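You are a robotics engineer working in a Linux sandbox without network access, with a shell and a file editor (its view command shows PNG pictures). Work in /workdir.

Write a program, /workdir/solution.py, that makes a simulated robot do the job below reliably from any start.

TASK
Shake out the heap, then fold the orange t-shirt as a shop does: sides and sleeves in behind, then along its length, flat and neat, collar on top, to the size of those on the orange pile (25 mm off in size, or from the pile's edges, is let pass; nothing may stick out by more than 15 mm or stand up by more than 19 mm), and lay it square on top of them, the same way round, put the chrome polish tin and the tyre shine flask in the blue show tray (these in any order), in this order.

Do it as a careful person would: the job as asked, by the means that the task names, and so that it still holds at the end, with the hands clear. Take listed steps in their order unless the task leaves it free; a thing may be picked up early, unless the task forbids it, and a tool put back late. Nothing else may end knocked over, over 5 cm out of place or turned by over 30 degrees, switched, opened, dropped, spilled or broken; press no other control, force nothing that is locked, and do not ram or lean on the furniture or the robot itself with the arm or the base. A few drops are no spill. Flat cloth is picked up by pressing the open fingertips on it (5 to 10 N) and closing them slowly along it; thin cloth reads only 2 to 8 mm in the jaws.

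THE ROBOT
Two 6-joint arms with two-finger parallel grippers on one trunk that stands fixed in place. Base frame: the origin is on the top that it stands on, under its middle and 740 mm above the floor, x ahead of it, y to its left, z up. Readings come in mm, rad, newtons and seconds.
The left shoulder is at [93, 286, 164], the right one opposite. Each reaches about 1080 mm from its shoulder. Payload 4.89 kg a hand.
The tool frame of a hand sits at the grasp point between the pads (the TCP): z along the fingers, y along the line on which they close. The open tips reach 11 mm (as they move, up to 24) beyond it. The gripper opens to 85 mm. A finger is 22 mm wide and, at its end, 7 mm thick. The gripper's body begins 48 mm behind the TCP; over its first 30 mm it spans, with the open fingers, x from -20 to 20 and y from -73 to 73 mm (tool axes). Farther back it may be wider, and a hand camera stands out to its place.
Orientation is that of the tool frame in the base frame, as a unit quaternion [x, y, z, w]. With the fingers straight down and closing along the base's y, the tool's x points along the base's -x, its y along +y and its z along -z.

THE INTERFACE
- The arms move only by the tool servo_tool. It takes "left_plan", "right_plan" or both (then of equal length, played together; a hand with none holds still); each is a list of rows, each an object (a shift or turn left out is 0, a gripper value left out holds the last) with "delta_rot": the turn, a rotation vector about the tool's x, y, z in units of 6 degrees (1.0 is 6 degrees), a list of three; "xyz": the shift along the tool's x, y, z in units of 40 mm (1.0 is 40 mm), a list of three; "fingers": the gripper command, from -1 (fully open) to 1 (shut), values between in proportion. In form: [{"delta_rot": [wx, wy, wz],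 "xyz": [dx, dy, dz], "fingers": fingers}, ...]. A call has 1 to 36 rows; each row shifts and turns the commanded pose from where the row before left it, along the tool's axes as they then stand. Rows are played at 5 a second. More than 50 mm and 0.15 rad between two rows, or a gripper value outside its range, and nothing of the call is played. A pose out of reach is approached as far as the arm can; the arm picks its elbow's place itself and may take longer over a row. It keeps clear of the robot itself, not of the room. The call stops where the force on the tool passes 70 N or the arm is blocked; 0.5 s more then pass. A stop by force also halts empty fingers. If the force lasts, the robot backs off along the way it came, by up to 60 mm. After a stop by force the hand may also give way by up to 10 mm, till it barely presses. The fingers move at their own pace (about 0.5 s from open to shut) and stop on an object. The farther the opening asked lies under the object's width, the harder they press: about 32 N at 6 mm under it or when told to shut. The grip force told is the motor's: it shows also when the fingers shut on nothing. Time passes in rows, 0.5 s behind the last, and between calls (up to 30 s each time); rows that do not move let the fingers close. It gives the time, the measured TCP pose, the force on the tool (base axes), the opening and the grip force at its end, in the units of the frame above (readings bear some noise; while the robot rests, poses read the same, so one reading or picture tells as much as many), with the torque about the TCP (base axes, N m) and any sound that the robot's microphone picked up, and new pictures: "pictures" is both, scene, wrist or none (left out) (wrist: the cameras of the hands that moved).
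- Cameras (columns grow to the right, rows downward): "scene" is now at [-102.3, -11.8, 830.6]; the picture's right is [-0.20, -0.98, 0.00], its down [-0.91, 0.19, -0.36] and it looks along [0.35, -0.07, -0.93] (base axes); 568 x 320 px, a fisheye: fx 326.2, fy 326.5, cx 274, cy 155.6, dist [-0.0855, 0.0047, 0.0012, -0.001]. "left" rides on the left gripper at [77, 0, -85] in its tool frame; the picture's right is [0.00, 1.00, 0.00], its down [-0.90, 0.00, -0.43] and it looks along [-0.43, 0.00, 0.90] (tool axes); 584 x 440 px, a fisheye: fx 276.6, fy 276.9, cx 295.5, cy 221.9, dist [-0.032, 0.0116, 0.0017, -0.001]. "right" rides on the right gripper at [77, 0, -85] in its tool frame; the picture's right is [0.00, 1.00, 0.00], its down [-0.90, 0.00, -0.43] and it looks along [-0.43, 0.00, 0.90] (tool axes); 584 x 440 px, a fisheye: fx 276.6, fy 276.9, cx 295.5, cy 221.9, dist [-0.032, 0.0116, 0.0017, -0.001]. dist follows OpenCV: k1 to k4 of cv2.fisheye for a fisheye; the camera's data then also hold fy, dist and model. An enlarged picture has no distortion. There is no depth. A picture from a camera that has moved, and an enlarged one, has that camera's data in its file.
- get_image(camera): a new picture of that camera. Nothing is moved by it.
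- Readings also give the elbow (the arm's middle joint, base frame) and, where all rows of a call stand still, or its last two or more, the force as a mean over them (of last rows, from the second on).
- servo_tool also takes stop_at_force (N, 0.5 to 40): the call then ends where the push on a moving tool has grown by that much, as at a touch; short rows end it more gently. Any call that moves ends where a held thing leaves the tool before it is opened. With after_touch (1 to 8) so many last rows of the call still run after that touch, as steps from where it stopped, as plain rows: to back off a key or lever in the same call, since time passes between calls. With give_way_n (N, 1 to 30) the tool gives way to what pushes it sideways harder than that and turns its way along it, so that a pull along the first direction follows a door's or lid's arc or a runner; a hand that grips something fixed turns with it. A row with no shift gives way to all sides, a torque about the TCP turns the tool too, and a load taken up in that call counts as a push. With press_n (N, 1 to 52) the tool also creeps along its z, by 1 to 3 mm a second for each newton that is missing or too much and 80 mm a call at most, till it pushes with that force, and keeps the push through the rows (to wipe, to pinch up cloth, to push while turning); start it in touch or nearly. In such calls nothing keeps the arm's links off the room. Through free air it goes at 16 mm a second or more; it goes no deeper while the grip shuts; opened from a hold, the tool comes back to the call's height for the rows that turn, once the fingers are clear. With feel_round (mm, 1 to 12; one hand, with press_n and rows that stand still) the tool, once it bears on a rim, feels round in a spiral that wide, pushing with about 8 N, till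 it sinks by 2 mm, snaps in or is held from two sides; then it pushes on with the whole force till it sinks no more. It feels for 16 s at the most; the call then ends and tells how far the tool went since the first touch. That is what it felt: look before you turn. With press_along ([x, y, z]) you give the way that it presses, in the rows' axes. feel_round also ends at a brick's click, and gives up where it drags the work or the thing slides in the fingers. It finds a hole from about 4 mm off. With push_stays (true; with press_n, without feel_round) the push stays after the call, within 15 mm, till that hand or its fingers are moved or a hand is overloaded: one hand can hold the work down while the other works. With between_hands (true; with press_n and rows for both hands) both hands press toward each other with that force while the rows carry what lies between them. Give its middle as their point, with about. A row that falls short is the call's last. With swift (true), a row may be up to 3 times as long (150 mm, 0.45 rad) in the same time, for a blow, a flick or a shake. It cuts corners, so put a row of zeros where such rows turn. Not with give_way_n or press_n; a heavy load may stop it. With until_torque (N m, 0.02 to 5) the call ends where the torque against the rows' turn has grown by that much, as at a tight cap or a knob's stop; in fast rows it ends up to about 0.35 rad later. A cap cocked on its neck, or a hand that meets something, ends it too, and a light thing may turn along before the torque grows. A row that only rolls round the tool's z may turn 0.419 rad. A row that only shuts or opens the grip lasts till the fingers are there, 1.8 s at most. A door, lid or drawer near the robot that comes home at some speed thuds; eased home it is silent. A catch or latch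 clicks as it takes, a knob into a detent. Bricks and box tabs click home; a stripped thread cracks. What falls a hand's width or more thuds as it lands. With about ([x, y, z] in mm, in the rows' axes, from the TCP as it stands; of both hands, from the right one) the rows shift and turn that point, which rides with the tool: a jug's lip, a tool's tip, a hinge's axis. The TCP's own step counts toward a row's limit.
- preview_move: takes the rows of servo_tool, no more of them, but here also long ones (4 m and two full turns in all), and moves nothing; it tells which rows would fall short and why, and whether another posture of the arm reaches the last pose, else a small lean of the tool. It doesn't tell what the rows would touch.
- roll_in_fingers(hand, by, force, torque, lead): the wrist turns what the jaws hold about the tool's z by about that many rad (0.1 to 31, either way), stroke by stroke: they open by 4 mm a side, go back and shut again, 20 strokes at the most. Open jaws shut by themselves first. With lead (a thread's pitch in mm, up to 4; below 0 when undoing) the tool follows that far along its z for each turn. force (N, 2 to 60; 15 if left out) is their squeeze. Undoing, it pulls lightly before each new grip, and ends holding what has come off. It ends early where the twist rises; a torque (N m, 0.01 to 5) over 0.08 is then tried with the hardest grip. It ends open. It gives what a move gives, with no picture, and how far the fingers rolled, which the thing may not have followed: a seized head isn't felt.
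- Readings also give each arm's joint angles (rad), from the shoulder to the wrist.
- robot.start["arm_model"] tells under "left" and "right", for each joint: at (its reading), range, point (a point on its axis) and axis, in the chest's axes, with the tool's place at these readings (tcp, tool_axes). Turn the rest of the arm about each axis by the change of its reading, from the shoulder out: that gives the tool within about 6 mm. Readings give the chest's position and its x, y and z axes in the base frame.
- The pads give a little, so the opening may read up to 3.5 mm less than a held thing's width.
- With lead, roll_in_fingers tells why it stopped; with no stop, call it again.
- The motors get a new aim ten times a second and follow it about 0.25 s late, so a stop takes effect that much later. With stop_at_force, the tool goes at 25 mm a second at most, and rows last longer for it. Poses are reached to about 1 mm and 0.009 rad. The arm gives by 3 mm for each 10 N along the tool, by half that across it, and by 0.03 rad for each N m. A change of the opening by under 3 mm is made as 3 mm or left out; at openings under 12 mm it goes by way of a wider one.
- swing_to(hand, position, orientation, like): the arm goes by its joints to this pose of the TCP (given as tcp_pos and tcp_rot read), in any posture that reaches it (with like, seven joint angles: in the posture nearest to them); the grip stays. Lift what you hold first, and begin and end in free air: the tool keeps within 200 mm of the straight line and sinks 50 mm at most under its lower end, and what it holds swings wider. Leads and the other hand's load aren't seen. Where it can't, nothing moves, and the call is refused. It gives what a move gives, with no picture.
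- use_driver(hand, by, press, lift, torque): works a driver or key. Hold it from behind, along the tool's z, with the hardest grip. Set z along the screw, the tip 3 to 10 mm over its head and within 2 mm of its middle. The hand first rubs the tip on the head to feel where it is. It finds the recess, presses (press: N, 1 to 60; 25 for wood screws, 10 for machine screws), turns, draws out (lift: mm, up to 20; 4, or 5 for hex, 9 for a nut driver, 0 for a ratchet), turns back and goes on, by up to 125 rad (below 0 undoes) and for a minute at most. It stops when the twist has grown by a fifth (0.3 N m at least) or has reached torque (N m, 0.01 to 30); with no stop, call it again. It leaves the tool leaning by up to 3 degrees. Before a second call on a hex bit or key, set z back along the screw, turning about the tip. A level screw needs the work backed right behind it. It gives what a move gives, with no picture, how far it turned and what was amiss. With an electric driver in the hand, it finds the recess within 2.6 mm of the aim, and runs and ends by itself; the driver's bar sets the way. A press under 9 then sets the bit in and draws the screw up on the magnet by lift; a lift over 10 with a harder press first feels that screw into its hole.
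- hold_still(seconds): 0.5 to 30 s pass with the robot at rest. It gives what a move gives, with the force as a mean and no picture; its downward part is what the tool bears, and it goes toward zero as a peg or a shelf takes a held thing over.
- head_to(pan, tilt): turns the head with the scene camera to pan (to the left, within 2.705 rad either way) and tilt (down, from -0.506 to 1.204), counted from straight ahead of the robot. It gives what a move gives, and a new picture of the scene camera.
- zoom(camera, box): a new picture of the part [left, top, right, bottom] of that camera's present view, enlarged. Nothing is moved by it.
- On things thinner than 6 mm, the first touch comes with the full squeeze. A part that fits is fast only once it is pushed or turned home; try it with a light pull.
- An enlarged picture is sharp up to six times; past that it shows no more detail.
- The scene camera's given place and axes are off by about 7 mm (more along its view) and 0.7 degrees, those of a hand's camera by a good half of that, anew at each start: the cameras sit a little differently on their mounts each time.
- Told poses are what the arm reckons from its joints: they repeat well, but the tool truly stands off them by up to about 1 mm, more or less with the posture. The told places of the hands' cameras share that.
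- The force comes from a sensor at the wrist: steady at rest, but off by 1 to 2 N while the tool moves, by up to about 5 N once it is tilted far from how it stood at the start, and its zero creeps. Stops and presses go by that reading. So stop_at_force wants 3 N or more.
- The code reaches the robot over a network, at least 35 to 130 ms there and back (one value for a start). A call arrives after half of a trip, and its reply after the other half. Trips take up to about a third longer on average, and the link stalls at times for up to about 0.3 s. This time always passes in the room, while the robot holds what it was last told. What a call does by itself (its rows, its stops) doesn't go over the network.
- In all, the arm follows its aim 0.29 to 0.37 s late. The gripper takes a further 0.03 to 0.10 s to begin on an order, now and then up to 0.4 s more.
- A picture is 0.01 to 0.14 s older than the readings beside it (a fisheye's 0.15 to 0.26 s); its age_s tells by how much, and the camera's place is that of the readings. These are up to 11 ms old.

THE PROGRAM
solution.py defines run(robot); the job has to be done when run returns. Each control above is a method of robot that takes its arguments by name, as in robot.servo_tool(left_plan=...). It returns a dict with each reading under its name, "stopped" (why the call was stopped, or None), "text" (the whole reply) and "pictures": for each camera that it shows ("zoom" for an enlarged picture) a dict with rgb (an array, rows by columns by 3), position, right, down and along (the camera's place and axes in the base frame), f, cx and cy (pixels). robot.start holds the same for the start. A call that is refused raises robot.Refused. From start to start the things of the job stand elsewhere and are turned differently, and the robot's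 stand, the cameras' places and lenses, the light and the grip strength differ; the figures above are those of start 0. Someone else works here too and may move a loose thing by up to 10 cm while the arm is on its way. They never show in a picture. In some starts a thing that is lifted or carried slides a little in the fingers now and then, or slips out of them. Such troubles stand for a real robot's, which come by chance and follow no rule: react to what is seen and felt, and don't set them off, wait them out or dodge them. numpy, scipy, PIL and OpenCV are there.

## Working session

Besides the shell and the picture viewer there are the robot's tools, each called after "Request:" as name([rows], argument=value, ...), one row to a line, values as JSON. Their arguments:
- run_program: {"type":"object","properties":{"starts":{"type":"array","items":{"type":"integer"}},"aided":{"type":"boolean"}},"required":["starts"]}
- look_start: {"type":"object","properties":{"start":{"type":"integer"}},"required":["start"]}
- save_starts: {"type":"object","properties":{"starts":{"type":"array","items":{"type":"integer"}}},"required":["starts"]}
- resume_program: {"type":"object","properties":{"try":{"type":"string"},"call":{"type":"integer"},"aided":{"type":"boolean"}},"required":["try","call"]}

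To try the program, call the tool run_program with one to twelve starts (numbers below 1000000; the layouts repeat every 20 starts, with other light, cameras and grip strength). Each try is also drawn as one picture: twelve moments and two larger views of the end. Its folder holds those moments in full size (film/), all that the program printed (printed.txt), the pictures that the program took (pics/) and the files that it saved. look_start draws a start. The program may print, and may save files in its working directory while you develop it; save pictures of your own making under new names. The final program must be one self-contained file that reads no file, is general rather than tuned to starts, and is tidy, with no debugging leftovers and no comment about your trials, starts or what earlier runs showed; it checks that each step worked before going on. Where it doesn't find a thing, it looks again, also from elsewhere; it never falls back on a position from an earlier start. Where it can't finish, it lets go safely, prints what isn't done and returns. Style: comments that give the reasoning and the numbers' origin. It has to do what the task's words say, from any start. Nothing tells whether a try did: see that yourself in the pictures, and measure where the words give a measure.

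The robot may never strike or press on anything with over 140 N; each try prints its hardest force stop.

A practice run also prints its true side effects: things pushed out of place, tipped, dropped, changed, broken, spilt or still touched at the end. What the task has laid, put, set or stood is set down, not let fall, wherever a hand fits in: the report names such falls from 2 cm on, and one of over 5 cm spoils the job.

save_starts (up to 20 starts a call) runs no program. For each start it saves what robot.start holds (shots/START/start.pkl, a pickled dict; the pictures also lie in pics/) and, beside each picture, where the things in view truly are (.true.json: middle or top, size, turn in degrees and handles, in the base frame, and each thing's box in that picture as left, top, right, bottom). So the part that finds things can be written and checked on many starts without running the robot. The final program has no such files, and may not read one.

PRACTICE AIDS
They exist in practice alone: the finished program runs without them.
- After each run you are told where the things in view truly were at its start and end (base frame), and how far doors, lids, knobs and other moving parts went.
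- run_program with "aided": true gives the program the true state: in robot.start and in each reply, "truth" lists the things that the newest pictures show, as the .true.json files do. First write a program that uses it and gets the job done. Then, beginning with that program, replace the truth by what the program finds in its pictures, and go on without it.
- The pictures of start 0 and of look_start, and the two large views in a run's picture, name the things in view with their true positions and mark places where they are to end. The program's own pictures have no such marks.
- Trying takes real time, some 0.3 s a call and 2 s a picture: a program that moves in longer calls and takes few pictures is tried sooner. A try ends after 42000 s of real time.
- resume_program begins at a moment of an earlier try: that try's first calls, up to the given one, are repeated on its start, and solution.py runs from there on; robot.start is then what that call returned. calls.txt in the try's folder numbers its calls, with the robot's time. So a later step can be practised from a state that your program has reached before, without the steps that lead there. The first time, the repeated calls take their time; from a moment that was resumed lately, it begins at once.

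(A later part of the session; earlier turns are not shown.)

```bash
cd /workdir; cat w/p3.py
```

```text
# ----------------------------------------------------------------------------------------- grips

ACROSS_SHIRT = {L: -90 * DEG, R: 90 * DEG}  # yaws that close the jaws along u, with the cameras turned outward
STRIP_THICKNESS, PACKET_THICKNESS = 7, 14  # 4 and 8 sheets, as they read in the jaws
PIN_INSET = 36


def pinch(hand, at, yaw, gap):
    """The poses, from open to shut, that gather a ridge of cloth between the fingertips."""
    lean = Pose.of(vec(*at, 0), within_reach(hand, Pose(at, 0, yaw), gap)[1]).lean
    if norm(lean) > 0.5 * DEG:
        # Both tips must bear on the cloth, so a hand that has to lean closes across its lean.
        outward = angle_of(at - FOOT[hand])
        yaw, lean = outward, unit(lean) * (norm(lean) + 3 * DEG)
        at = at + unit(lean) * 11 * min(1, norm(lean) / 0.3)
    # Two sheets lie 3.4 high, and 2 deeper makes the 7 N that the pinch wants.
    return [resting(hand, Pose(at, 0, yaw, lean, gap * share), 1.4) for share in (1, 0.7, 0.4, 0, 0)]


def scoop(hand, edge, inward, yaw, thickness, floor=0):
    """The poses that take a folded edge with all its layers.

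    The inner fingertip pins the cloth while the outer one sweeps along the floor and in under it.
    """
    poses = []
    for gap in (60, 44, 30, 20, thickness):
        # Leaning further, the wrist would come down to the height of the flask.
        lean = min(np.arcsin(thickness / (gap + FINGER)), 27 * DEG)
        at = edge + inward * (PIN_INSET - (gap + FINGER) / 2 * np.cos(lean))
        poses.append(resting(hand, Pose(at, 0, yaw, lean * inward, gap), floor - 1.5))
    return poses + [poses[-1].but(gap=0)]


# ------------------------------------------------------------------------------------------- job

VIEW = [146, 0, 446, 300]  # the part of a hand's picture that the fingers leave free
CAMERA_BEHIND = 77
OVERVIEW = Pose((500, -130), 620, 0)  # from here the left camera sees the bench's whole width
PARKED = Pose((60, -480), 390, 45 * DEG)  # here the right arm is out of that view

FLAP = 86
STRIP_WIDTH = 280
FOLD_FROM_COLLAR = 352
CARRY_FROM_COLLAR = 120
Z_HANG, Z_TURN, Z_BEYOND, Z_PULL = 500, 290, 45, 18
TUCK_HEIGHT, TUCK_FLAT = 300, 80
QUICK = False
FOOT_FROM_EDGE = 130
NOSE_UP = 35 * DEG
CARRY_REACH = 1050
MOST_ACTIONS = 25


class Job:
    def __init__(self, robot):
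        self.robot, self.arms = robot, Arms(robot)
        self.shift = np.zeros(3)

    # ---- looking

    def picture(self, hand):
        self.robot.hold_still(seconds=0.5)  # a picture is up to 0.26 s old
        zoom = self.robot.zoom(camera=hand, box=VIEW)["pictures"]["zoom"]
        return Picture(zoom, self.shift * (hand == L))

    def withdraw(self, left):
        """Lifts both hands, parks the right one and brings the left one to a pose."""
        now = {hand: self.arms.pose(hand) for hand in (L, R)}
        ways = {hand: [pose.but(z=max(pose.z, 190), gap=OPEN)] for hand, pose in now.items()}
        ways[L] += [left.but(z=min(left.z, max(now[L].z, 390))), left]
        ways[R] += [PARKED.but(at=(250, -480), z=340)] * int(norm(now[R].at - PARKED.at) > 250) + [PARKED]
        self.arms.move(ways, 140)

    def survey(self):
        """Finds the bench's edges, the pile, and the free lane between it and the things by the robot."""
        self.withdraw(OVERVIEW)
        ahead = self.picture(L)
        # Turned half round about itself, the camera errs the opposite way, which reveals its error.
        self.arms.move({L: [OVERVIEW.but(at=2 * ahead.position[:2] - OVERVIEW.at, yaw=-180 * DEG)]}, 140)
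        behind = self.picture(L)
        a, b = (np.float32(np.log(Map(p, 10, (180 + m, -480 + m), (680 - m, 60 - m), 1).blue))
                for p, m in ((ahead, 25), (behind, 0)))
        self.shift = (vec(*cv2.minMaxLoc(cv2.matchTemplate(b, a, cv2.TM_CCOEFF_NORMED))[3], 25) - 25) / 2
        ahead.position += self.shift
        behind.position -= self.shift

        self.right_edge, self.left_edge = bench_edges(Map(ahead, 0, (200, -600), (900, 450)))
        chart = Map(behind, BOARD_TOP, (60, self.right_edge + 8), (400, 60))
        things = chart.blobs(chart.is_blue(), 5000) + chart.blobs(chart.is_wood(), 3000)
        chart = Map(ahead, PILE_TOP, (400, self.right_edge), (1100, self.left_edge))
        orange = chart.blobs(chart.is_orange(), 3e4)
        if not things or not orange:
            raise Trouble("the tray, the board or the pile is not in view")
        self.things_end = max(blob.outline[:, 0].max() for blob in things)
        self.things_middle = np.mean([blob.middle for blob in things], 0)
        self.home = self.pile = self.find_pile(max(orange, key=lambda blob: blob.middle[0]).middle)
        self.lane = (self.things_end + self.home.corners()[:, 0].min()) / 2

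    def find_pile(self, near, top=PILE_TOP, beside=None):
        """The pile seen from right above, where none of its sides show. `beside` is a box to ignore."""
        for _ in range(3):
            self.withdraw(Pose(near + vec(CAMERA_BEHIND - 60, 0), 440, 0))
            chart = Map(self.picture(L), top, near - 300, near + 300)
            mask = chart.is_orange() & ~(chart.hidden_by(beside, PILE_TOP) if beside else False)
            for blob in chart.blobs(mask, 5e4)[:1]:
                if norm(blob.box.middle - near) < 45 and abs(blob.box.length - PILE_LENGTH) < 60:
                    self.pile_seen = blob
                    return Box(blob.box.middle, blob.box.axis, PILE_WIDTH, PILE_LENGTH)
                near = blob.box.middle
        raise Trouble("the pile can't be made out")

    def find_shirt(self):
        for side in (0, -120, 120):
            self.withdraw(OVERVIEW.but(at=OVERVIEW.at + vec(0, side)))
            chart = Map(self.picture(L), 8, (160, self.right_edge + 2), (940, self.left_edge - 2))
            for shirt in chart.blobs(chart.is_orange() & ~chart.hidden_by(self.pile, PILE_TOP), 1.5e4, 9):
                return shirt
        raise Trouble("the shirt is not on the bench")

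    # ---- taking hold of cloth and letting go

    def take(self, grips, force=7):
        """Comes down with open fingers, corrects the height by the force felt, and closes."""
        arms = self.arms
        ways = {}
        for hand, (first, *_) in grips.items():
            now = arms.pose(hand)
            halfway = now.towards(first, 0.6).but(z=max(0.6 * now.z, 200), gap=first.gap)
            ways[hand] = [halfway, first.but(z=first.z + 120), first.but(z=first.z + 55)]
        arms.move(ways, [140, 140, 70])
        free = {hand: arms.push(hand) for hand in grips}
        arms.move({hand: [poses[0].but(z=poses[0].z + 15), poses[0]] for hand, poses in grips.items()}, [45, 20])
        closing = {}
        for hand, poses in grips.items():
            # The arm gives 0.3 mm for each N.
            rise = np.clip(0.3 * (arms.push(hand) - free[hand] - force), -2.5, 12)
            offset = arms.pose(hand).z - poses[0].z + rise
            closing[hand] = [pose.but(z=pose.z + offset) for pose in poses]
            closing[hand] += [closing[hand][-1].but(z=closing[hand][-1].z + dz) for dz in (1.5, 4)] * QUICK
        arms.move(closing)
        for hand in grips:
            if arms.gap(hand) < 1.2:
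                raise Trouble(f"the {hand} hand caught no cloth")

    def lay(self, ways, opening, step=48):
        """Follows the ways, then goes through each hand's opening poses and lifts clear."""
        count = len(ways[L])
        ways = {hand: ways[hand] + poses + [poses[-1].but(z=poses[-1].z + 45)] for hand, poses in opening.items()}
        self.arms.move(ways, list(np.broadcast_to(step, count)) + [48] * (len(ways[L]) - count))

    def lay_pinched(self, ways, step=48):
        ends = {hand: way[-1] for hand, way in ways.items()}
        self.lay(ways, {hand: [end.but(z=end.z + dz, gap=40) for dz in (1, 2, 4)] for hand, end in ends.items()}, step)

    def put_down(self):
        """After a mishap: lays whatever cloth is still held into the lane, and opens both hands."""
        arms = self.arms
        now = {hand: arms.pose(hand) for hand in (L, R)}
        held = [pose for hand, pose in now.items() if arms.asked[hand] < 20 and arms.gap(hand) > 1.2]
        if held and max(pose.z for pose in held) > 60:
            # Both hands shift alike, so that they don't pull against each other.
            shift = vec(self.lane, self.right_edge + 280) - np.mean([pose.at for pose in held], 0)
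            ways = {hand: [pose.but(z=max(pose.z, 300)), OVERVIEW if hand == L else PARKED] for hand, pose in now.items()}
            ways.update({hand: [pose.but(z=max(pose.z, 300))] * 2 + [pose.but(at=pose.at + shift, z=z) for z in (300, 30)]
                         for hand, pose in now.items() if pose in held})
            try:
                arms.move(ways, 80)
            except Trouble as trouble:
                print("Letting go here, since", trouble)
        arms.move({hand: [arms.pose(hand).but(gap=50)] * 2 for hand in (L, R)})

    # ---- from the heap to the flat shirt

    def shake_out(self, shirt):
        """Hangs the shirt from its most outlying tip, shakes it and takes its lowest corner too."""
        outline = shirt.outline
        free = (self.pile.outside(outline) > 50) & (norm(outline - FOOT[L]) > 160) & (outline[:, 0] > self.things_end + 30)
        tip = outline[np.argmax(norm(outline - shirt.middle) * free)]
        inward = shirt.inward(tip)
        # The hand always faces the cloth, so that it hangs the same way round each time.
        midway = angle_of(tip - FOOT[L]) + 14 * DEG  # the yaw at the middle of the wrist's range
        yaw = midway + np.clip(wrap(angle_of(inward) - midway), -165 * DEG, 165 * DEG)
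        self.take({L: pinch(L, tip + 18 * inward, yaw, 70)}, 6)

        # Its diagonal is 777 long, so at 860 it hangs free.
        spot = vec(self.lane + 15, self.right_edge + 250)
        high = Pose(spot, 860, ACROSS_SHIRT[L], 60 * DEG * unit(spot - FOOT[L]))
        low = high.but(z=770)
        foot, line = vec(self.lane - 45, self.right_edge + FOOT_FROM_EDGE), heading(77 * DEG)
        left = [self.arms.pose(L).but(z=180), high.but(z=580, lean=(0, 0)), high] + [low, low, high, high] * 2
        left += [Pose(foot, z, high.yaw) for z in (830, 765)]
        # Lowered at 45 degrees, the cloth is laid down from its lowest corner on without being dragged.
        left += [Pose(foot + s * line, 765 - s, high.yaw) for s in (120, 260, 450)]
        above = Pose(foot + 20 * line, 240, angle_of(line))
        waiting = above.but(at=foot - vec(260, 40), z=330)
        right = [PARKED] * (len(left) - 3) + [waiting, waiting.towards(above, 0.3), above]
        self.arms.move({L: left, R: right}, [100, 100, 100] + [120] * 8 + [100, 70, 70, 70, 70])

        chart = Map(self.picture(R), 5, (foot[0] - 150, self.right_edge + 2), foot + vec(190, 280))
        for tail in chart.blobs(chart.is_orange(), 1500, 9)[:1]:
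            corner = tail.extreme(-line)
            self.take({R: pinch(R, corner + 18 * tail.inward(corner), angle_of(line), 60)})
            # A shirt that hung shorter than its diagonal has touched down later.
            return self.lay_diagonal(735 - max((corner - foot) @ line - 80, 0))
        raise Trouble("the shirt's lowest corner is not in view")

    def lay_diagonal(self, span):
        """Held by a sleeve and the opposite hem corner, the other sleeve hangs lowest and is laid out flat."""
        lane, edge = self.lane, self.right_edge
        hang, onward = vec(max(lane - 420, 115), min(edge + 418, -62)), heading(-70 * DEG)
        stages = [  # the right hand's place and height; from it to the left hand: angle, share of the span
            (self.arms.pose(R).at, 260, 75, 0.75), ((lane - 255, edge + 180), 540, 47, 0.9), (hang, 520, 20, 1),
            (hang - 20 * onward, 450, 20, 1), (hang + 220 * onward, 210, 20, 1),
            ((lane - 150, edge + 110), 110, 33, 0.65), ((lane - 110, edge + 50), 12, 43, 0.46)]
        right = [Pose(at, z, 35 * DEG) for at, z, _, _ in stages]
        left = [Pose(at + span * share * heading(degrees * DEG), z, -145 * DEG) for at, z, degrees, share in stages]
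        left[0], left[-1] = left[0].but(z=420, yaw=-110 * DEG), left[-1].but(z=22)
        self.lay_pinched({L: left, R: right}, [80, 80, 80, 55, 55, 55, 55])

    def lay_flat(self, shoulder, corner):
        """Hangs the shirt from one side and lays it down towards the robot, the held side last."""
        self.take({L: pinch(L, shoulder, ACROSS_SHIRT[L], 45), R: pinch(R, corner, ACROSS_SHIRT[R], 45)})
        hem = min(self.right_edge + 25, -430)  # the left hand has to get past its own foot
        v = {R: hem, L: hem + 550}
        far = min(self.home.corners()[:, 0].min() + 15, 710)
        # The hands stop short of the things by the robot; the pleat that this leaves falls out later.
        beside_foot = FOOT[L][0] + np.sqrt(max(FOOT_CLEARANCE ** 2 - (FOOT[L][1] - v[L]) ** 2, 0))
        last = {R: max(far - 440, self.things_end + 45)}
        last[L] = max(far - 440, self.things_end + 15, beside_foot if beside_foot > FOOT[L][0] else 0)
        ways = {}
        # The far sleeve hangs 120 lower than the body. It touches down first, further out, and so lies outward.
        for hand, first in ((L, far + 105), (R, far - 50)):
            stages = [(first - 130, 600), (first, 565), (far + 25, 480), (far - 220, 210), (0, 30), (0, 6)]
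            now = self.arms.pose(hand)
            ways[hand] = [now.but(z=180)] + [Pose((max(u, last[hand]), v[hand]), z, now.yaw) for u, z in stages]
        self.lay_pinched(ways, [90, 90, 80, 55, 55, 55, 48])

    # ---- folding

    def strip_site(self, span):
        """Where the hands are to end the side fold: the right one's place, and the way to the left one."""
        def drawback(site):
            hem, axis = site
            # The collar stands out 40 beyond the left hand, and has to get past that arm's foot.
            collar = hem + (span + 40) * axis - np.outer(np.linspace(0, STRIP_WIDTH + Z_BEYOND, 15), right_of(axis))
            clashes = (88 - norm(collar - FOOT[L]).min(),
                       30 - self.pile.outside(hem + np.outer(np.arange(0, span + 30, 20), axis)).min())
            return 10 * np.maximum(clashes, 0).sum() + hem[0] + 100 * axis[0] + 0.04 * (self.right_edge + 15 - hem[1]) ** 2

        least = max(self.things_end + 65, 340) + STRIP_WIDTH
        return min(((vec(least + du, self.right_edge + dv), heading(degrees * DEG)) for du in range(0, 130, 10)
                    for dv in range(15, -65, -5) for degrees in range(78, 91, 2)), key=drawback)

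    def fold_sides(self, shoulder, hem):
        """Folds both sides in behind, holding the far fold line at the shoulder and the hem.

        Hanging from that line, the far side drops behind the body by itself. The near side is laid down
        first, towards the robot; the hands then turn back and lay the body over it.
        """
        self.take({L: pinch(L, shoulder, ACROSS_SHIRT[L], 40), R: pinch(R, hem, ACROSS_SHIRT[R], 40)})
        span = norm(shoulder - hem) + Z_PULL  # a slight pull keeps the fold straight
        end, axis = self.strip_site(span)
        across, w = right_of(axis), STRIP_WIDTH
        stages = [(-130, 330), (-70, Z_HANG + 15), (-70, Z_HANG), (-w - Z_BEYOND, Z_TURN), (-150, 135), (-40, 30), (0, 6)]
        ways = {}
        for hand, y in ((L, span), (R, 0)):
            now = self.arms.pose(hand)
            ways[hand] = [now.but(at=now.at - 50 * across + 0.01 * (y - span / 2) * axis, z=120)]
            ways[hand] += [Pose(end + y * axis + x * across, z, now.yaw) for x, z in stages]
        self.lay_pinched(ways, [60, 80, 80, 10, 48, 48, 48, 30])

    def fold_length(self, shirt, strip):
        """Lifts the strip a little at the fold's place and rolls it back over its own hem end."""
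        axis, across, fold = strip.axis, strip.across, strip.point(0, strip.length / 2 - FOLD_FROM_COLLAR)
        edges = {L: shirt.edge(fold, across), R: shirt.edge(fold, -across)}
        grips = {hand: scoop(hand, edges[hand], side * across, ACROSS_SHIRT[hand] + angle_of(across), STRIP_THICKNESS)
                 for hand, side in ((L, -1), (R, 1))}
        self.take(grips, 5)
        tail, h = strip.length - FOLD_FROM_COLLAR, TUCK_HEIGHT
        back = (self.right_edge + 20 - min(edge[1] for edge in edges.values())) / axis[1]
        # Further left than v = -30 the two arms would meet.
        top = min(back + TUCK_FLAT + tail + 10, (-30 - edges[R][1]) / axis[1])
        turn, low = min(top, back + tail + 10), min(h, tail + 10)
        stages = [  # how far towards the collar, how high, and the lean that keeps the two arms apart there
            (0.1 * top, h / 3, 1.1), (0.6 * top, 0.75 * h, 1.4), (top, h, 1.5), (turn, low, 1.4),
            (back + 0.42 * (turn - back), 0.48 * low, 1.2), (back, 10, 1)]
        ways = {hand: [held.but(at=held.at + y * axis, z=held.z + z, lean=held.lean * more) for y, z, more in stages]
                for hand, (*_, held) in grips.items()}
        self.lay(ways, {hand: [pose.but(at=pose.at + back * axis, z=pose.z + 10) for pose in poses[-2::-1]]
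                        for hand, poses in grips.items()})

    # ---- onto the pile

    def slide_pile(self, goal):
        """Moves the pile in one stroke of the open fingers against a long side."""
        pile = self.pile
        shift, turn = goal.middle - pile.middle, wrap(angle_of(goal.axis) - angle_of(pile.axis))
        side = -np.sign(shift @ pile.across)
        # Pushed off its middle by c, a sliding box turns by c / 127^2 for each mm; 127 is its mean radius.
        offset = np.clip(side * 127 ** 2 * turn / norm(shift), -115, 115)

        def fingers(share, distance, z):
            box = Box(pile.middle + share * shift, heading(angle_of(pile.axis) + share * turn), 0, 0)
            # From the robot's side the hand leans, so that only its tips touch, below what lies on top.
            lean = 20 * DEG * box.across * (side < 0)
            return Pose(box.point(side * (PILE_WIDTH / 2 + 10 + distance), offset), z, angle_of(box.across), lean, OPEN)

        self.arms.move({L: [fingers(0, 25, 220), fingers(0, 25, 80)]}, 120)
        self.arms.move({L: [fingers(0, 25, 9)] + [fingers(share, 0, 9) for share in np.linspace(0, 1, 5)]
                        + [fingers(1, 20, 9), fingers(1, 25, 90)]}, [35] + [13] * 5 + [25, 45])

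    def bring_pile_in_reach(self, packet):
        """The right arm can't reach over the pile where it stands, so it is drawn closer for a moment."""
        def reach(pile):
            ends = (-packet.length / 2 - 10, packet.length / 2 - CARRY_FROM_COLLAR)
            return max(norm(pile.point(PIN_INSET - packet.width / 2, y) - FOOT[R]) for y in ends)

        def drawback(goal):
            rim = np.array([goal.point(-goal.width / 2, y) for y in np.linspace(-0.5, 0.5, 20) * goal.length])
            grip_y = packet.length / 2 - CARRY_FROM_COLLAR
            clashes = (reach(goal) - CARRY_REACH, 12 - packet.outside(rim).min(),
                       70 - goal.outside(packet.point(packet.width / 2, grip_y)))
            return np.maximum(clashes, 0).sum() + 0.05 * norm(goal.middle - pile.middle)

        for _ in range(2):
            pile = self.pile
            if reach(pile) < CARRY_REACH + 15:
                return
            start = angle_of(pile.axis)
            goals = [Box(pile.middle + travel * left_of(heading(start + turn / 2)), heading(start + turn), pile.width, pile.length)
                     for travel in range(15, 220, 5) for turn in np.linspace(0, 115 * travel / 127 ** 2, 9)
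                     if start + turn < 112 * DEG or turn == 0]
            goal = min(goals, key=drawback)
            self.slide_pile(goal)
            self.pile = self.find_pile(goal.middle, beside=packet)

    def stack(self, packet):
        """Carries the packet by its long sides, where the grips also hold its hem, and lays it on the pile."""
        self.bring_pile_in_reach(packet)
        pile, grip_y = self.pile, packet.length / 2 - CARRY_FROM_COLLAR
        sides = {L: 1, R: -1}

        def grips(box, floor=0):
            return {hand: scoop(hand, box.point(side * packet.width / 2, grip_y), -side * box.across,
                                angle_of(-box.axis), PACKET_THICKNESS, floor) for hand, side in sides.items()}

        self.take(grips(packet), 5)
        tail = packet.length - CARRY_FROM_COLLAR
        between = Box((packet.middle + pile.middle) / 2, unit(packet.axis + pile.axis), 0, 0)
        stages = [  # over which box, how far towards its collar, how high, and how much nose up
            (packet, -20, 110, 0.5), (packet, -90, tail + 30, 1), (between, -130, tail + 70, 1),
            (pile, -tail + 25, tail + 65, 1), (pile, -tail + 25, tail + PILE_TOP - 10, 1),
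            (pile, -90, PILE_TOP + 90, 1), (pile, 0, PILE_TOP + 25, 1), (pile, 0, PILE_TOP + 3, 0)]
        ways = {L: [], R: []}
        for box, y, z, nose in stages:
            for hand, poses in grips(box).items():
                pose = poses[-1].turned(nose * NOSE_UP * vec(*box.across, 0))
                ways[hand].append(pose.but(at=pose.at + y * box.axis, z=pose.z + z))
        self.lay(ways, {hand: poses[-2::-1] for hand, poses in grips(pile, PILE_TOP + 3).items()})

    def return_pile(self):
        for _ in range(3):
            self.pile = self.find_pile(self.pile.middle, PILE_TOP + 10)
            if abs((self.home.middle - self.pile.middle) @ self.pile.across) < 12:
                break
            self.slide_pile(self.home)
            self.pile = self.home

    def next_action(self, shirt):
        """The action that the shirt's present shape calls for, and its arguments."""
        collar, printed = shirt.collar(), shirt.print_middle()
        if collar and printed is not None and shirt.fill > 0.8:
            box, ragged = as_folded(shirt)
            neat = ragged < 30 and abs(box.width - PILE_WIDTH) < 35 and abs((printed - box.middle) @ box.across) < 35
            if neat and abs(box.length - PILE_LENGTH) < 45:
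                return self.stack, box
            if neat and abs(box.length - LENGTH) < 50:
                return self.fold_length, shirt, box
        # Face down, it is laid towards the robot from its far side, which turns it over.
        flat = collar and as_flat(shirt, collar, 25 if printed is None else FLAP)
        if flat:
            return (self.lay_flat if printed is None else self.fold_sides), *flat
        diagonal = as_diagonal(shirt)
        return (self.lay_flat, *diagonal) if diagonal else (self.shake_out, shirt)

    def fold_shirt(self):
        for _ in range(MOST_ACTIONS):
            shirt = self.find_shirt()
            try:
                action, *arguments = self.next_action(shirt)
                action(*arguments)
                if action == self.stack:
                    return self.return_pile()
            except Trouble as trouble:
                print("Once more, since", trouble)
                self.put_down()
        raise Trouble("the shirt would not fold neatly")

    # ---- the tin and the flask

    def locate(self, find, near, z):
        """Moves the right camera over a thing till it is seen from right above, first from higher up if need be."""
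        def seen_from(spot, height):
            now = self.arms.pose(R)
            pose = Pose(spot + CAMERA_BEHIND * heading(PARKED.yaw), height, PARKED.yaw, gap=OPEN)
            self.arms.move({R: [now.but(z=max(now.z, 150)), pose]}, 110)
            return find(self.picture(R), spot)

        wider = [self.things_middle + offset for offset in ((0, 0), (0, -150), (0, 120), (120, -50))]
        for _ in range(8):
            box = seen_from(near, z)
            while box is None and wider:
                box, near = seen_from(wider.pop(0), 400), None
            if box is None:
                break
            if near is not None and norm(box.middle - near) < 10:
                return box
            near = box.middle
        raise Trouble("it is nowhere in view")

    def put_in_tray(self, find, width, grip_z, clearance, end):
        """Stands a thing in one half of the tray, gripped across `width` with the tips at height grip_z.

        It is carried with its foot at the height `clearance`, no higher than it must, in case it slips.
        """
        arms, near, tray = self.arms, self.things_middle, None
        for _ in range(5):
            tray = self.locate(find_tray, tray.middle if tray else near, 260)
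            thing = self.locate(find, near, 170)
            near = thing.middle
            if tray.outside(thing.middle) < -width / 2:
                return
            # In the tray the jaws close across it, and the camera stands out away from the flask.
            yaw = grip_yaw = angle_of(tray.axis)
            if find is find_flask:
                grip_yaw = wrap(angle_of(thing.across), np.pi)
                yaw = grip_yaw + wrap(yaw - grip_yaw, np.pi)
            grip = Pose(thing.middle, grip_z, grip_yaw, gap=OPEN)
            arms.move({R: [grip.but(z=170), grip.but(z=grip_z + 70)]})
            arms.move({R: [grip]}, 20, stop_at_force=5)
            if not arms.state["stopped"]:
                arms.move({R: [grip.but(gap=gap) for gap in (width + 10, width + 2, width - 5, width - 5)]})
            if abs(arms.gap(R) - width) < 4.5 and arms.state[R + "_gripper_force"] > 8:
                spot, clear = tray.point(0, 38 * end), grip_z - BOARD_TOP + clearance
                try:
                    arms.move({R: [Pose(thing.middle, clear, grip_yaw), Pose(spot, clear, yaw)]}, 30)
                except Trouble as trouble:
                    print("Once more, since", trouble)
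                # Wherever the hand has got to, what it holds is set down by touch rather than let fall.
                near = arms.pose(R).at
                arms.move({R: [arms.pose(R).but(z=grip_z - 12)]}, 8, stop_at_force=4)
            arms.move({R: [arms.pose(R).but(gap=max(width + 20, arms.gap(R)))] * 3})
        raise Trouble("it could not be stood in the tray")


def run(robot):
    job = Job(robot)
    steps = {
        "looking the bench over": job.survey,
        "folding the t-shirt onto the pile": job.fold_shirt,
        "putting the flask in the tray": lambda: job.put_in_tray(find_flask, FLASK_WIDTH, 55, BOARD_TOP + TIN_HEIGHT + 6, 1),
        "putting the tin in the tray": lambda: job.put_in_tray(find_tin, TIN_WIDTH, 22, TRAY_TOP + 8, -1),
        "clearing the hands": lambda: job.withdraw(OVERVIEW)}
    for done, step in enumerate(steps.values()):
        try:
            step()
        except (Trouble, robot.Refused) as trouble:
            print(f"Stopped, since {trouble}. Not done:", ", ".join(list(steps)[done:]))
            return
```

```bash
cd /workdir; cat w/hx.py w/r1.py w/r2.py w/v10.py; cat w/dry.py w/lg.sh w/show.py
```

```text
# ======================================================================== trial harness
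import time, pickle, traceback
_LOG = open('log.txt', 'w'); _print = print
def print(*a, **k):
    _LOG.write(' '.join(str(x) for x in a) + '\n'); _LOG.flush()
np.set_printoptions(precision=1, suppress=True)
STARTPOS = [[523, 396], [624, 342], [548, 304], [461, 524], [495, 264], [552, 251], [520, 293], [537, 335], [575, 407], [482, 287], [529, 187], [610, 331], [543, 307], [570, 378], [497, 261], [501, 252], [502, 250], [540, 152], [526, 390], [571, 359]]
def B3(p): return TO_BENCH.apply(p)
def I(p): return np.round(p).astype(int).tolist()
class Logged:
    def __init__(s, robot):
        s.r = robot; s.start = robot.start; s.Refused = robot.Refused; s.n = 0; s.T = {}; s.log = []; s.t0 = time.time(); s.lastT = None
        for th in reversed(robot.start.get('truth') or []): s.T[th['name']] = th
    def __getattr__(s, name):
        def call(**k):
            t = time.time(); o = getattr(s.r, name)(**k); s.n += 1
            for th in reversed(o.get('truth') or []): s.T[th['name']] = th
            line = '%3d %-10s %2d wall %5.1f' % (s.n, name, len(k.get('left_plan') or k.get('right_plan') or []), time.time() - t)
            if 'left_tcp_pos' in o:
                line += ' t=%.1f' % o['time_s']
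                for h in (L, R):
                    if name == 'servo_tool' and h + '_plan' in k:
                        r = TO_BENCH * Rotation.from_quat(o[h + '_tcp_rot']); g = min(o[h + '_grip_width'], 85)
                        p = Pose.of(B3(o[h + '_tcp_pos']) + tip_reach(g) * r.apply(UP), r)
                        line += ' | %s %s y%d l%d w%.1f g%d F%s' % (h[0].upper(), p.tips, p.yaw / DEG, norm(p.lean) / DEG, g, o[h + '_gripper_force'], B3(o[h + '_contact_force']))
            print(line, (o.get('stopped') or '')[:160])
            for l in o.get('text', '').split('\n'):
                if any(w in l for w in ('reach', 'sound', 'short', 'heard')): print('      !', l[:260])
            th = s.T.get('orange t-shirt')
            if th and th != s.lastT:
                s.lastT = th; print('      T', I(B3(th['own_corners'])), I(B3(th['neck'])), th['lies_open'], th['top_z'])
            s.log.append((s.n, name, '', {a: b for a, b in o.items() if a != 'pictures'}))
            pickle.dump(s.log, open('log.pkl', 'wb'))
            return o
        return call
def show(v):
    if isinstance(v, Box): return 'Box(%s %.1fdeg %dx%d)' % (v.middle, angle_of(v.axis) / DEG - 90, v.width, v.length)
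    if isinstance(v, Blob): return 'Blob(%s area %d fill %.2f)' % (show(v.box), v.area, v.fill)
    if isinstance(v, (tuple, list)): return '(' + ', '.join(map(show, v)) + ')'
    if isinstance(v, dict): return show(list(v.values()))
    return getattr(v, '__name__', None) or str(v)
def traced(f):
    def g(self, *a, **k):
        print('==', f.__name__, show(a), 'min %.1f' % ((time.time() - self.robot.t0) / 60)); r = f(self, *a, **k)
        if r is not None: print('  ->', f.__name__, show(r))
        return r
    return g
for _n in 'survey find_pile find_shirt put_down shake_out lay_diagonal lay_flat strip_site fold_sides fold_length slide_pile stack return_pile locate put_in_tray'.split():
    if hasattr(Job, _n): setattr(Job, _n, traced(getattr(Job, _n)))
def save_view(blob, name, pts=()):
    m = blob.map; im = np.ascontiguousarray(np.clip(m.rgb * 140, 0, 255).astype(np.uint8)[:, :, ::-1])
    cv2.polylines(im, [m.cells(blob.outline)], True, (0, 255, 0), 1)
    for p in pts: cv2.circle(im, tuple(int(x) for x in m.cells(p)), 3, (255, 0, 0), -1)
    cv2.imwrite('v_%s.png' % name, im.transpose(1, 0, 2)[::-1, ::-1])
def truth_box(t): return Box(B3(t['centre'])[:2], left_of(heading(wrap((t['yaw'] - 45) * DEG, np.pi))), *t['size'][:2])
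def which(robot): return int(np.argmin(norm(np.array(STARTPOS) - robot.start['left_tcp_pos'][:2])))
def report(job):
    print('shift', job.shift, 'edges', job.right_edge, job.left_edge, 'things_end %.0f lane %.0f' % (job.things_end, job.lane), show(job.home))
    for n, t in job.robot.T.items():
        if t.get('size') and 'centre' in t: print('   truth', n, show(truth_box(t)), 'max u %.0f' % truth_box(t).corners()[:, 0].max())
def attempt(job, f, *a):
    try: return f(*a)
    except (Trouble, job.robot.Refused) as e:
        print('!!! TROUBLE', f.__name__, e); job.notes.append(str(e)[:60])
class Shape:
    edge = Blob.edge
    def __init__(s, box):
        c = box.corners(); s.outline = np.vstack([np.linspace(c[i], c[(i + 1) % 4], 400) for i in range(4)])
def rehearse(job, early=True):
    arms = job.arms; edge = job.right_edge; lane = job.lane
    real_gap = arms.gap; arms.gap = lambda h: max(real_gap(h), 3)
    job.withdraw(OVERVIEW)
    far = min(job.home.corners()[:, 0].min() + 15, 710); hem = min(edge + 25, -430)
    if early:
        attempt(job, job.shake_out, job.heap)
        if arms.asked[R] > 20:
            attempt(job, job.take, {R: pinch(R, vec(lane - 45, edge + 80), 77 * DEG, 60)}); attempt(job, job.lay_diagonal, 735)
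        job.withdraw(OVERVIEW)
        attempt(job, job.lay_flat, vec(lane - 15, min(edge + 550, 70)), vec(lane - 110, edge + 50)); job.withdraw(OVERVIEW)
    body = Box(vec(far - 229, max(hem - 16, edge) + 311), vec(0, 1), 458, 622)
    attempt(job, job.fold_sides, body.point(143, 300), body.point(143, -295)); job.withdraw(OVERVIEW)
    end, axis = job.strip_site(613)
    strip = Box(end - 137 * right_of(axis) + 317 * axis, axis, 275, 667); fold = strip.point(0, 333 - 362)
    attempt(job, job.fold_length, Shape(strip), strip)
    packet = Box(fold + (edge + 20 - fold[1] + 185) * axis, axis, 280, 370); print('packet', show(packet))
    attempt(job, job.stack, packet); 
    attempt(job, job.return_pile)
    arms.gap = real_gap
def rehearsal(job):
        job.heap = sh = job.find_shirt(); save_view(sh, 'heap')
        tip = sh.outline[np.argmax(norm(sh.outline - sh.middle))]; inward = sh.inward(tip)
        job.take({L: pinch(L, tip + 18 * inward, wrap(angle_of(inward) + 65 * DEG, np.pi) - 65 * DEG, 70)}, 6)
        p = job.arms.pose(L)
        job.arms.move({L: [p.but(z=300), Pose((640, -50), 780, 0), Pose((680, job.left_edge + 250), 780, 0), Pose((680, job.left_edge + 330), 500, 0), Pose((680, job.left_edge + 330), 100, 0), Pose((680, job.left_edge + 330), 100, 0, gap=85)]}, 140)
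        rehearse(job, False); report(job)
        attempt(job, job.put_in_tray, find_flask, FLASK_WIDTH, 55, 52, 1); attempt(job, job.put_in_tray, find_tin, TIN_WIDTH, 22, 38, -1)
        job.withdraw(OVERVIEW)
CURRENT = ['']; SPLITS = {}; SNAP = [0]
def snap(robot, name):
    z = robot.zoom(camera='scene', box=[124, 0, 444, 320])['pictures']['zoom']; SNAP[0] += 1
    cv2.imwrite('s_%02d_%s.png' % (SNAP[0], name), z['rgb'][:, :, ::-1])
_move = Arms.move; _depth = [0]
def _split_move(self, ways, step=48, **o):
    count = max(map(len, ways.values())); steps = list(np.broadcast_to(step, count))
    cuts = SPLITS.get(CURRENT[0], []) if count >= 9 and not _depth[0] and len(ways) == 2 and self.asked[L] < 20 else []
    _depth[0] += 1
    try:
        for a, b in zip([0] + cuts, cuts + [count]):
            _move(self, {h: w[min(a, len(w) - 1):b] for h, w in ways.items()}, steps[a:b], **o)
            if b < count: snap(self.robot, '%s%d' % (CURRENT[0], b))
    finally: _depth[0] -= 1
Arms.move = _split_move
def named(n):
    f = getattr(Job, n)
    def g(self, *a):
        CURRENT[0] = n
        try: return f(self, *a)
        finally: CURRENT[0] = ''
    g.__name__ = n; setattr(Job, n, g)
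for _n in 'shake_out lay_diagonal lay_flat fold_sides fold_length stack'.split(): named(_n)
def chain(job, minutes, last='', force=True):
    robot = job.robot
    for k in range(12):
        shirt = job.find_shirt(); save_view(shirt, '%02d_%s' % (k, last)); snap(robot, 'after_' + last)
        if time.time() - robot.t0 > minutes * 60: job.notes.append('TIME'); return
        try:
            action, *args = job.next_action(shirt); th = robot.T.get('orange t-shirt') or {}
            print('print', shirt.print_middle(), 'collar', shirt.collar(), 'chosen', action.__name__)
            if shirt.fill > 0.7: print('as_folded', show(as_folded(shirt)))
            if force and last == 'fold_sides' and action.__name__ != 'fold_length' and shirt.fill > 0.68 and shirt.box.length > 560 and shirt.box.width < 400:
                action, args = job.fold_length, (shirt, as_folded(shirt)[0]); print('FORCED')
            if force and last == 'fold_length' and action.__name__ != 'stack' and shirt.fill > 0.68 and shirt.box.length < 480:
                action, args = job.stack, (as_folded(shirt)[0],); print('FORCED')
            if action.__name__ == 'shake_out' and time.time() - robot.t0 > 42 * 60: job.notes.append('LATE'); return
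            last = action.__name__; job.notes.append(last); action(*args)
            if last == 'stack':
                snap(robot, 'stacked'); job.return_pile(); save_view(job.pile_seen, 'pile'); snap(robot, 'returned'); return True
        except Trouble as e:
            print('!!! TROUBLE', e); job.notes.append(str(e)[:50]); snap(robot, 'trouble'); job.put_down(); last = 'trouble'
def run(robot):
    job = Job(Logged(robot)); job.notes = []; n = which(robot); globals().update(VARIANTS.get(n, {})); print('layout', n, VARIANTS.get(n))
    try:
        job.robot.head_to(pan=0.48, tilt=0.76); job.survey(); report(job)
        if n in REHEARSE: SPLITS.clear(); rehearsal(job)
        elif chain(job, MINUTES):
            job.put_in_tray(find_flask, FLASK_WIDTH, 55, 52, 1); job.put_in_tray(find_tin, TIN_WIDTH, 22, 38, -1); job.withdraw(OVERVIEW)
        report(job)
    except Exception: print(traceback.format_exc()); job.notes.append('CRASH')
    _print(job.notes)
SPLITS.update({'lay_diagonal': [3], 'fold_sides': [5], 'fold_length': [3, 5], 'stack': [3, 6]})
REHEARSE = []; MINUTES = 64
VARIANTS = {1: dict(TUCK_HEIGHT=300, TUCK_FLAT=80), 17: dict(TUCK_HEIGHT=380, TUCK_FLAT=0, CARRY_FROM_COLLAR=100),
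            7: dict(TUCK_HEIGHT=330, TUCK_FLAT=40, CARRY_FROM_COLLAR=130, QUICK=True), 0: dict(TUCK_HEIGHT=330, TUCK_FLAT=20, Z_TURN=305),
            6: dict(TUCK_HEIGHT=270, TUCK_FLAT=120, QUICK=True), 16: dict(TUCK_HEIGHT=350, TUCK_FLAT=30, Z_TURN=280, Z_BEYOND=30)}
# kinematic dry run of the rehearsal: a fake robot that follows the rows with IK
import sys,pickle,os,numpy as np
from scipy.spatial.transform import Rotation as Rot
os.makedirs('/tmp/dry',exist_ok=True); os.chdir('/tmp/dry')
K={}; exec(open('/workdir/w/lib0.py').read().replace("'log.txt'","'x.txt'"),K)
S={}; exec(''.join(open(f'/workdir/w/{n}.py').read() for n in ('p1','p2','p3','hx','r1')),S); globals().update({k:v for k,v in S.items() if k!='print' and not k.startswith('__')})
class Fake:
    Refused=KeyError
    def __init__(s,n):
        s.start=pickle.load(open(f'/workdir/shots/{n}/start.pkl','rb')); s.st={k:v for k,v in s.start.items() if k not in('pictures','text')}
        s.arm={h:K['Arm'](s.start['arm_model'][h],np.array(s.start['chest position'])) for h in('left','right')}
        s.q={h:s.arm[h].at.copy() for h in s.arm}; s.t=0
    def servo_tool(s,left_plan=None,right_plan=None,swift=False,**k):
        for h,pl in(('left',left_plan),('right',right_plan)):
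            if not pl: continue
            p=np.array(s.st[h+'_tcp_pos']); R=Rot.from_quat(s.st[h+'_tcp_rot'])
            for i,r in enumerate(pl):
                d=np.array(r['xyz'])*40; w=np.array(r['delta_rot'])*np.radians(6); f=3 if swift else 1
                assert np.linalg.norm(d)<=50*f and np.linalg.norm(w)<=.15*f,(d,w)
                p=p+R.apply(d); R=R*Rot.from_rotvec(w); q=s.arm[h].ik(p,R,s.q[h])
                if 'fingers' in r: s.st[h+'_grip_width']=max(3,(1-r['fingers'])*42.5)
                if q is None: S['print']('   IKFAIL',h,i,B3(p).round(),s.q[h].round(2))
                else:
                    if np.abs(q-s.q[h]).max()>0.7: S['print']('   JUMP',h,i,(q-s.q[h]).round(2))
                    s.q[h]=q
            s.st[h+'_joint angles']=list(s.q[h]); s.st[h+'_tcp_pos']=list(p); s.st[h+'_tcp_rot']=list(R.as_quat())
        s.t+=0.2*len(left_plan or right_plan)+.6; s.st['time_s']=round(s.t,1)
        return dict(s.st,text='',stopped=None)
LAY={1:(-490,275,921,4,14),0:(-440,230,850,21,0),3:(-390,337,941,70,-1),17:(-490,270,815,-23,-6),18:(-490,337,916,-4,-17),7:(-490,320,947,-23,4)}
class Heap:
    outline=np.array([[480.,-170],[600,-300],[650,-200]]); middle=np.array([600.,-230])
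    def inward(s,p): return np.array([0.9,-0.43])
for n in map(int,sys.argv[1:]):
    S['print']('START',n); e,te,pu,pv,py=LAY[n]
    job=Job(Logged(Fake(n))); job.notes=[]; job.right_edge=e; job.left_edge=e+810; job.things_end=te; job.home=job.pile=Box(vec(pu,pv),heading((90+py)*DEG),286,372); job.lane=(te+job.home.corners()[:,0].min())/2
    job.heap=Heap()
    def pic(h): raise Trouble('no picture')
    job.picture=pic
    sp=job.slide_pile
    def slide(goal): sp(goal); job.true=goal
    def fp(near,top=0,beside=None): job.withdraw(Pose(near+vec(17,0),440,0)); return job.true
    job.true=job.pile; job.slide_pile=slide; job.find_pile=fp
    rehearse(job)
#!/bin/bash
# lg.sh run_dir from_pattern [n]: compact log
grep -v -E 'hold_still|zoom ' /workdir/runs/$1/log.txt | awk '/^      T/{if($0==p)next; p=$0} {print}' | sed -e 's/servo_tool/s/; s/  */ /g; s/\.[0-9]\([] ,]\)/\1/g' | awk -v pat="$2" '$0~pat{f=1} f' | head -${3:-60} | cut -c1-${W:-230}
import sys,glob,os
sys.path.insert(0,'/workdir/w')
from geo import *
# show.py run_dir pattern... -> w/t.png
d=sys.argv[1]; a=[]
sc=float(os.environ.get('SC',1)); cols=int(os.environ.get('COLS',3))
for pat in sys.argv[2:]:
    for f in sorted(glob.glob(f'/workdir/runs/{d}/{pat}')):
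        im=cv2.imread(f); im=cv2.resize(im,None,fx=sc,fy=sc,interpolation=cv2.INTER_AREA)
        cv2.putText(im,f.split('/')[3][:12]+' '+os.path.basename(f)[:-4],(4,14),0,0.45,(0,255,0),1); a.append(im)
cv2.imwrite('/workdir/w/t.png',tile(a,cols))
```

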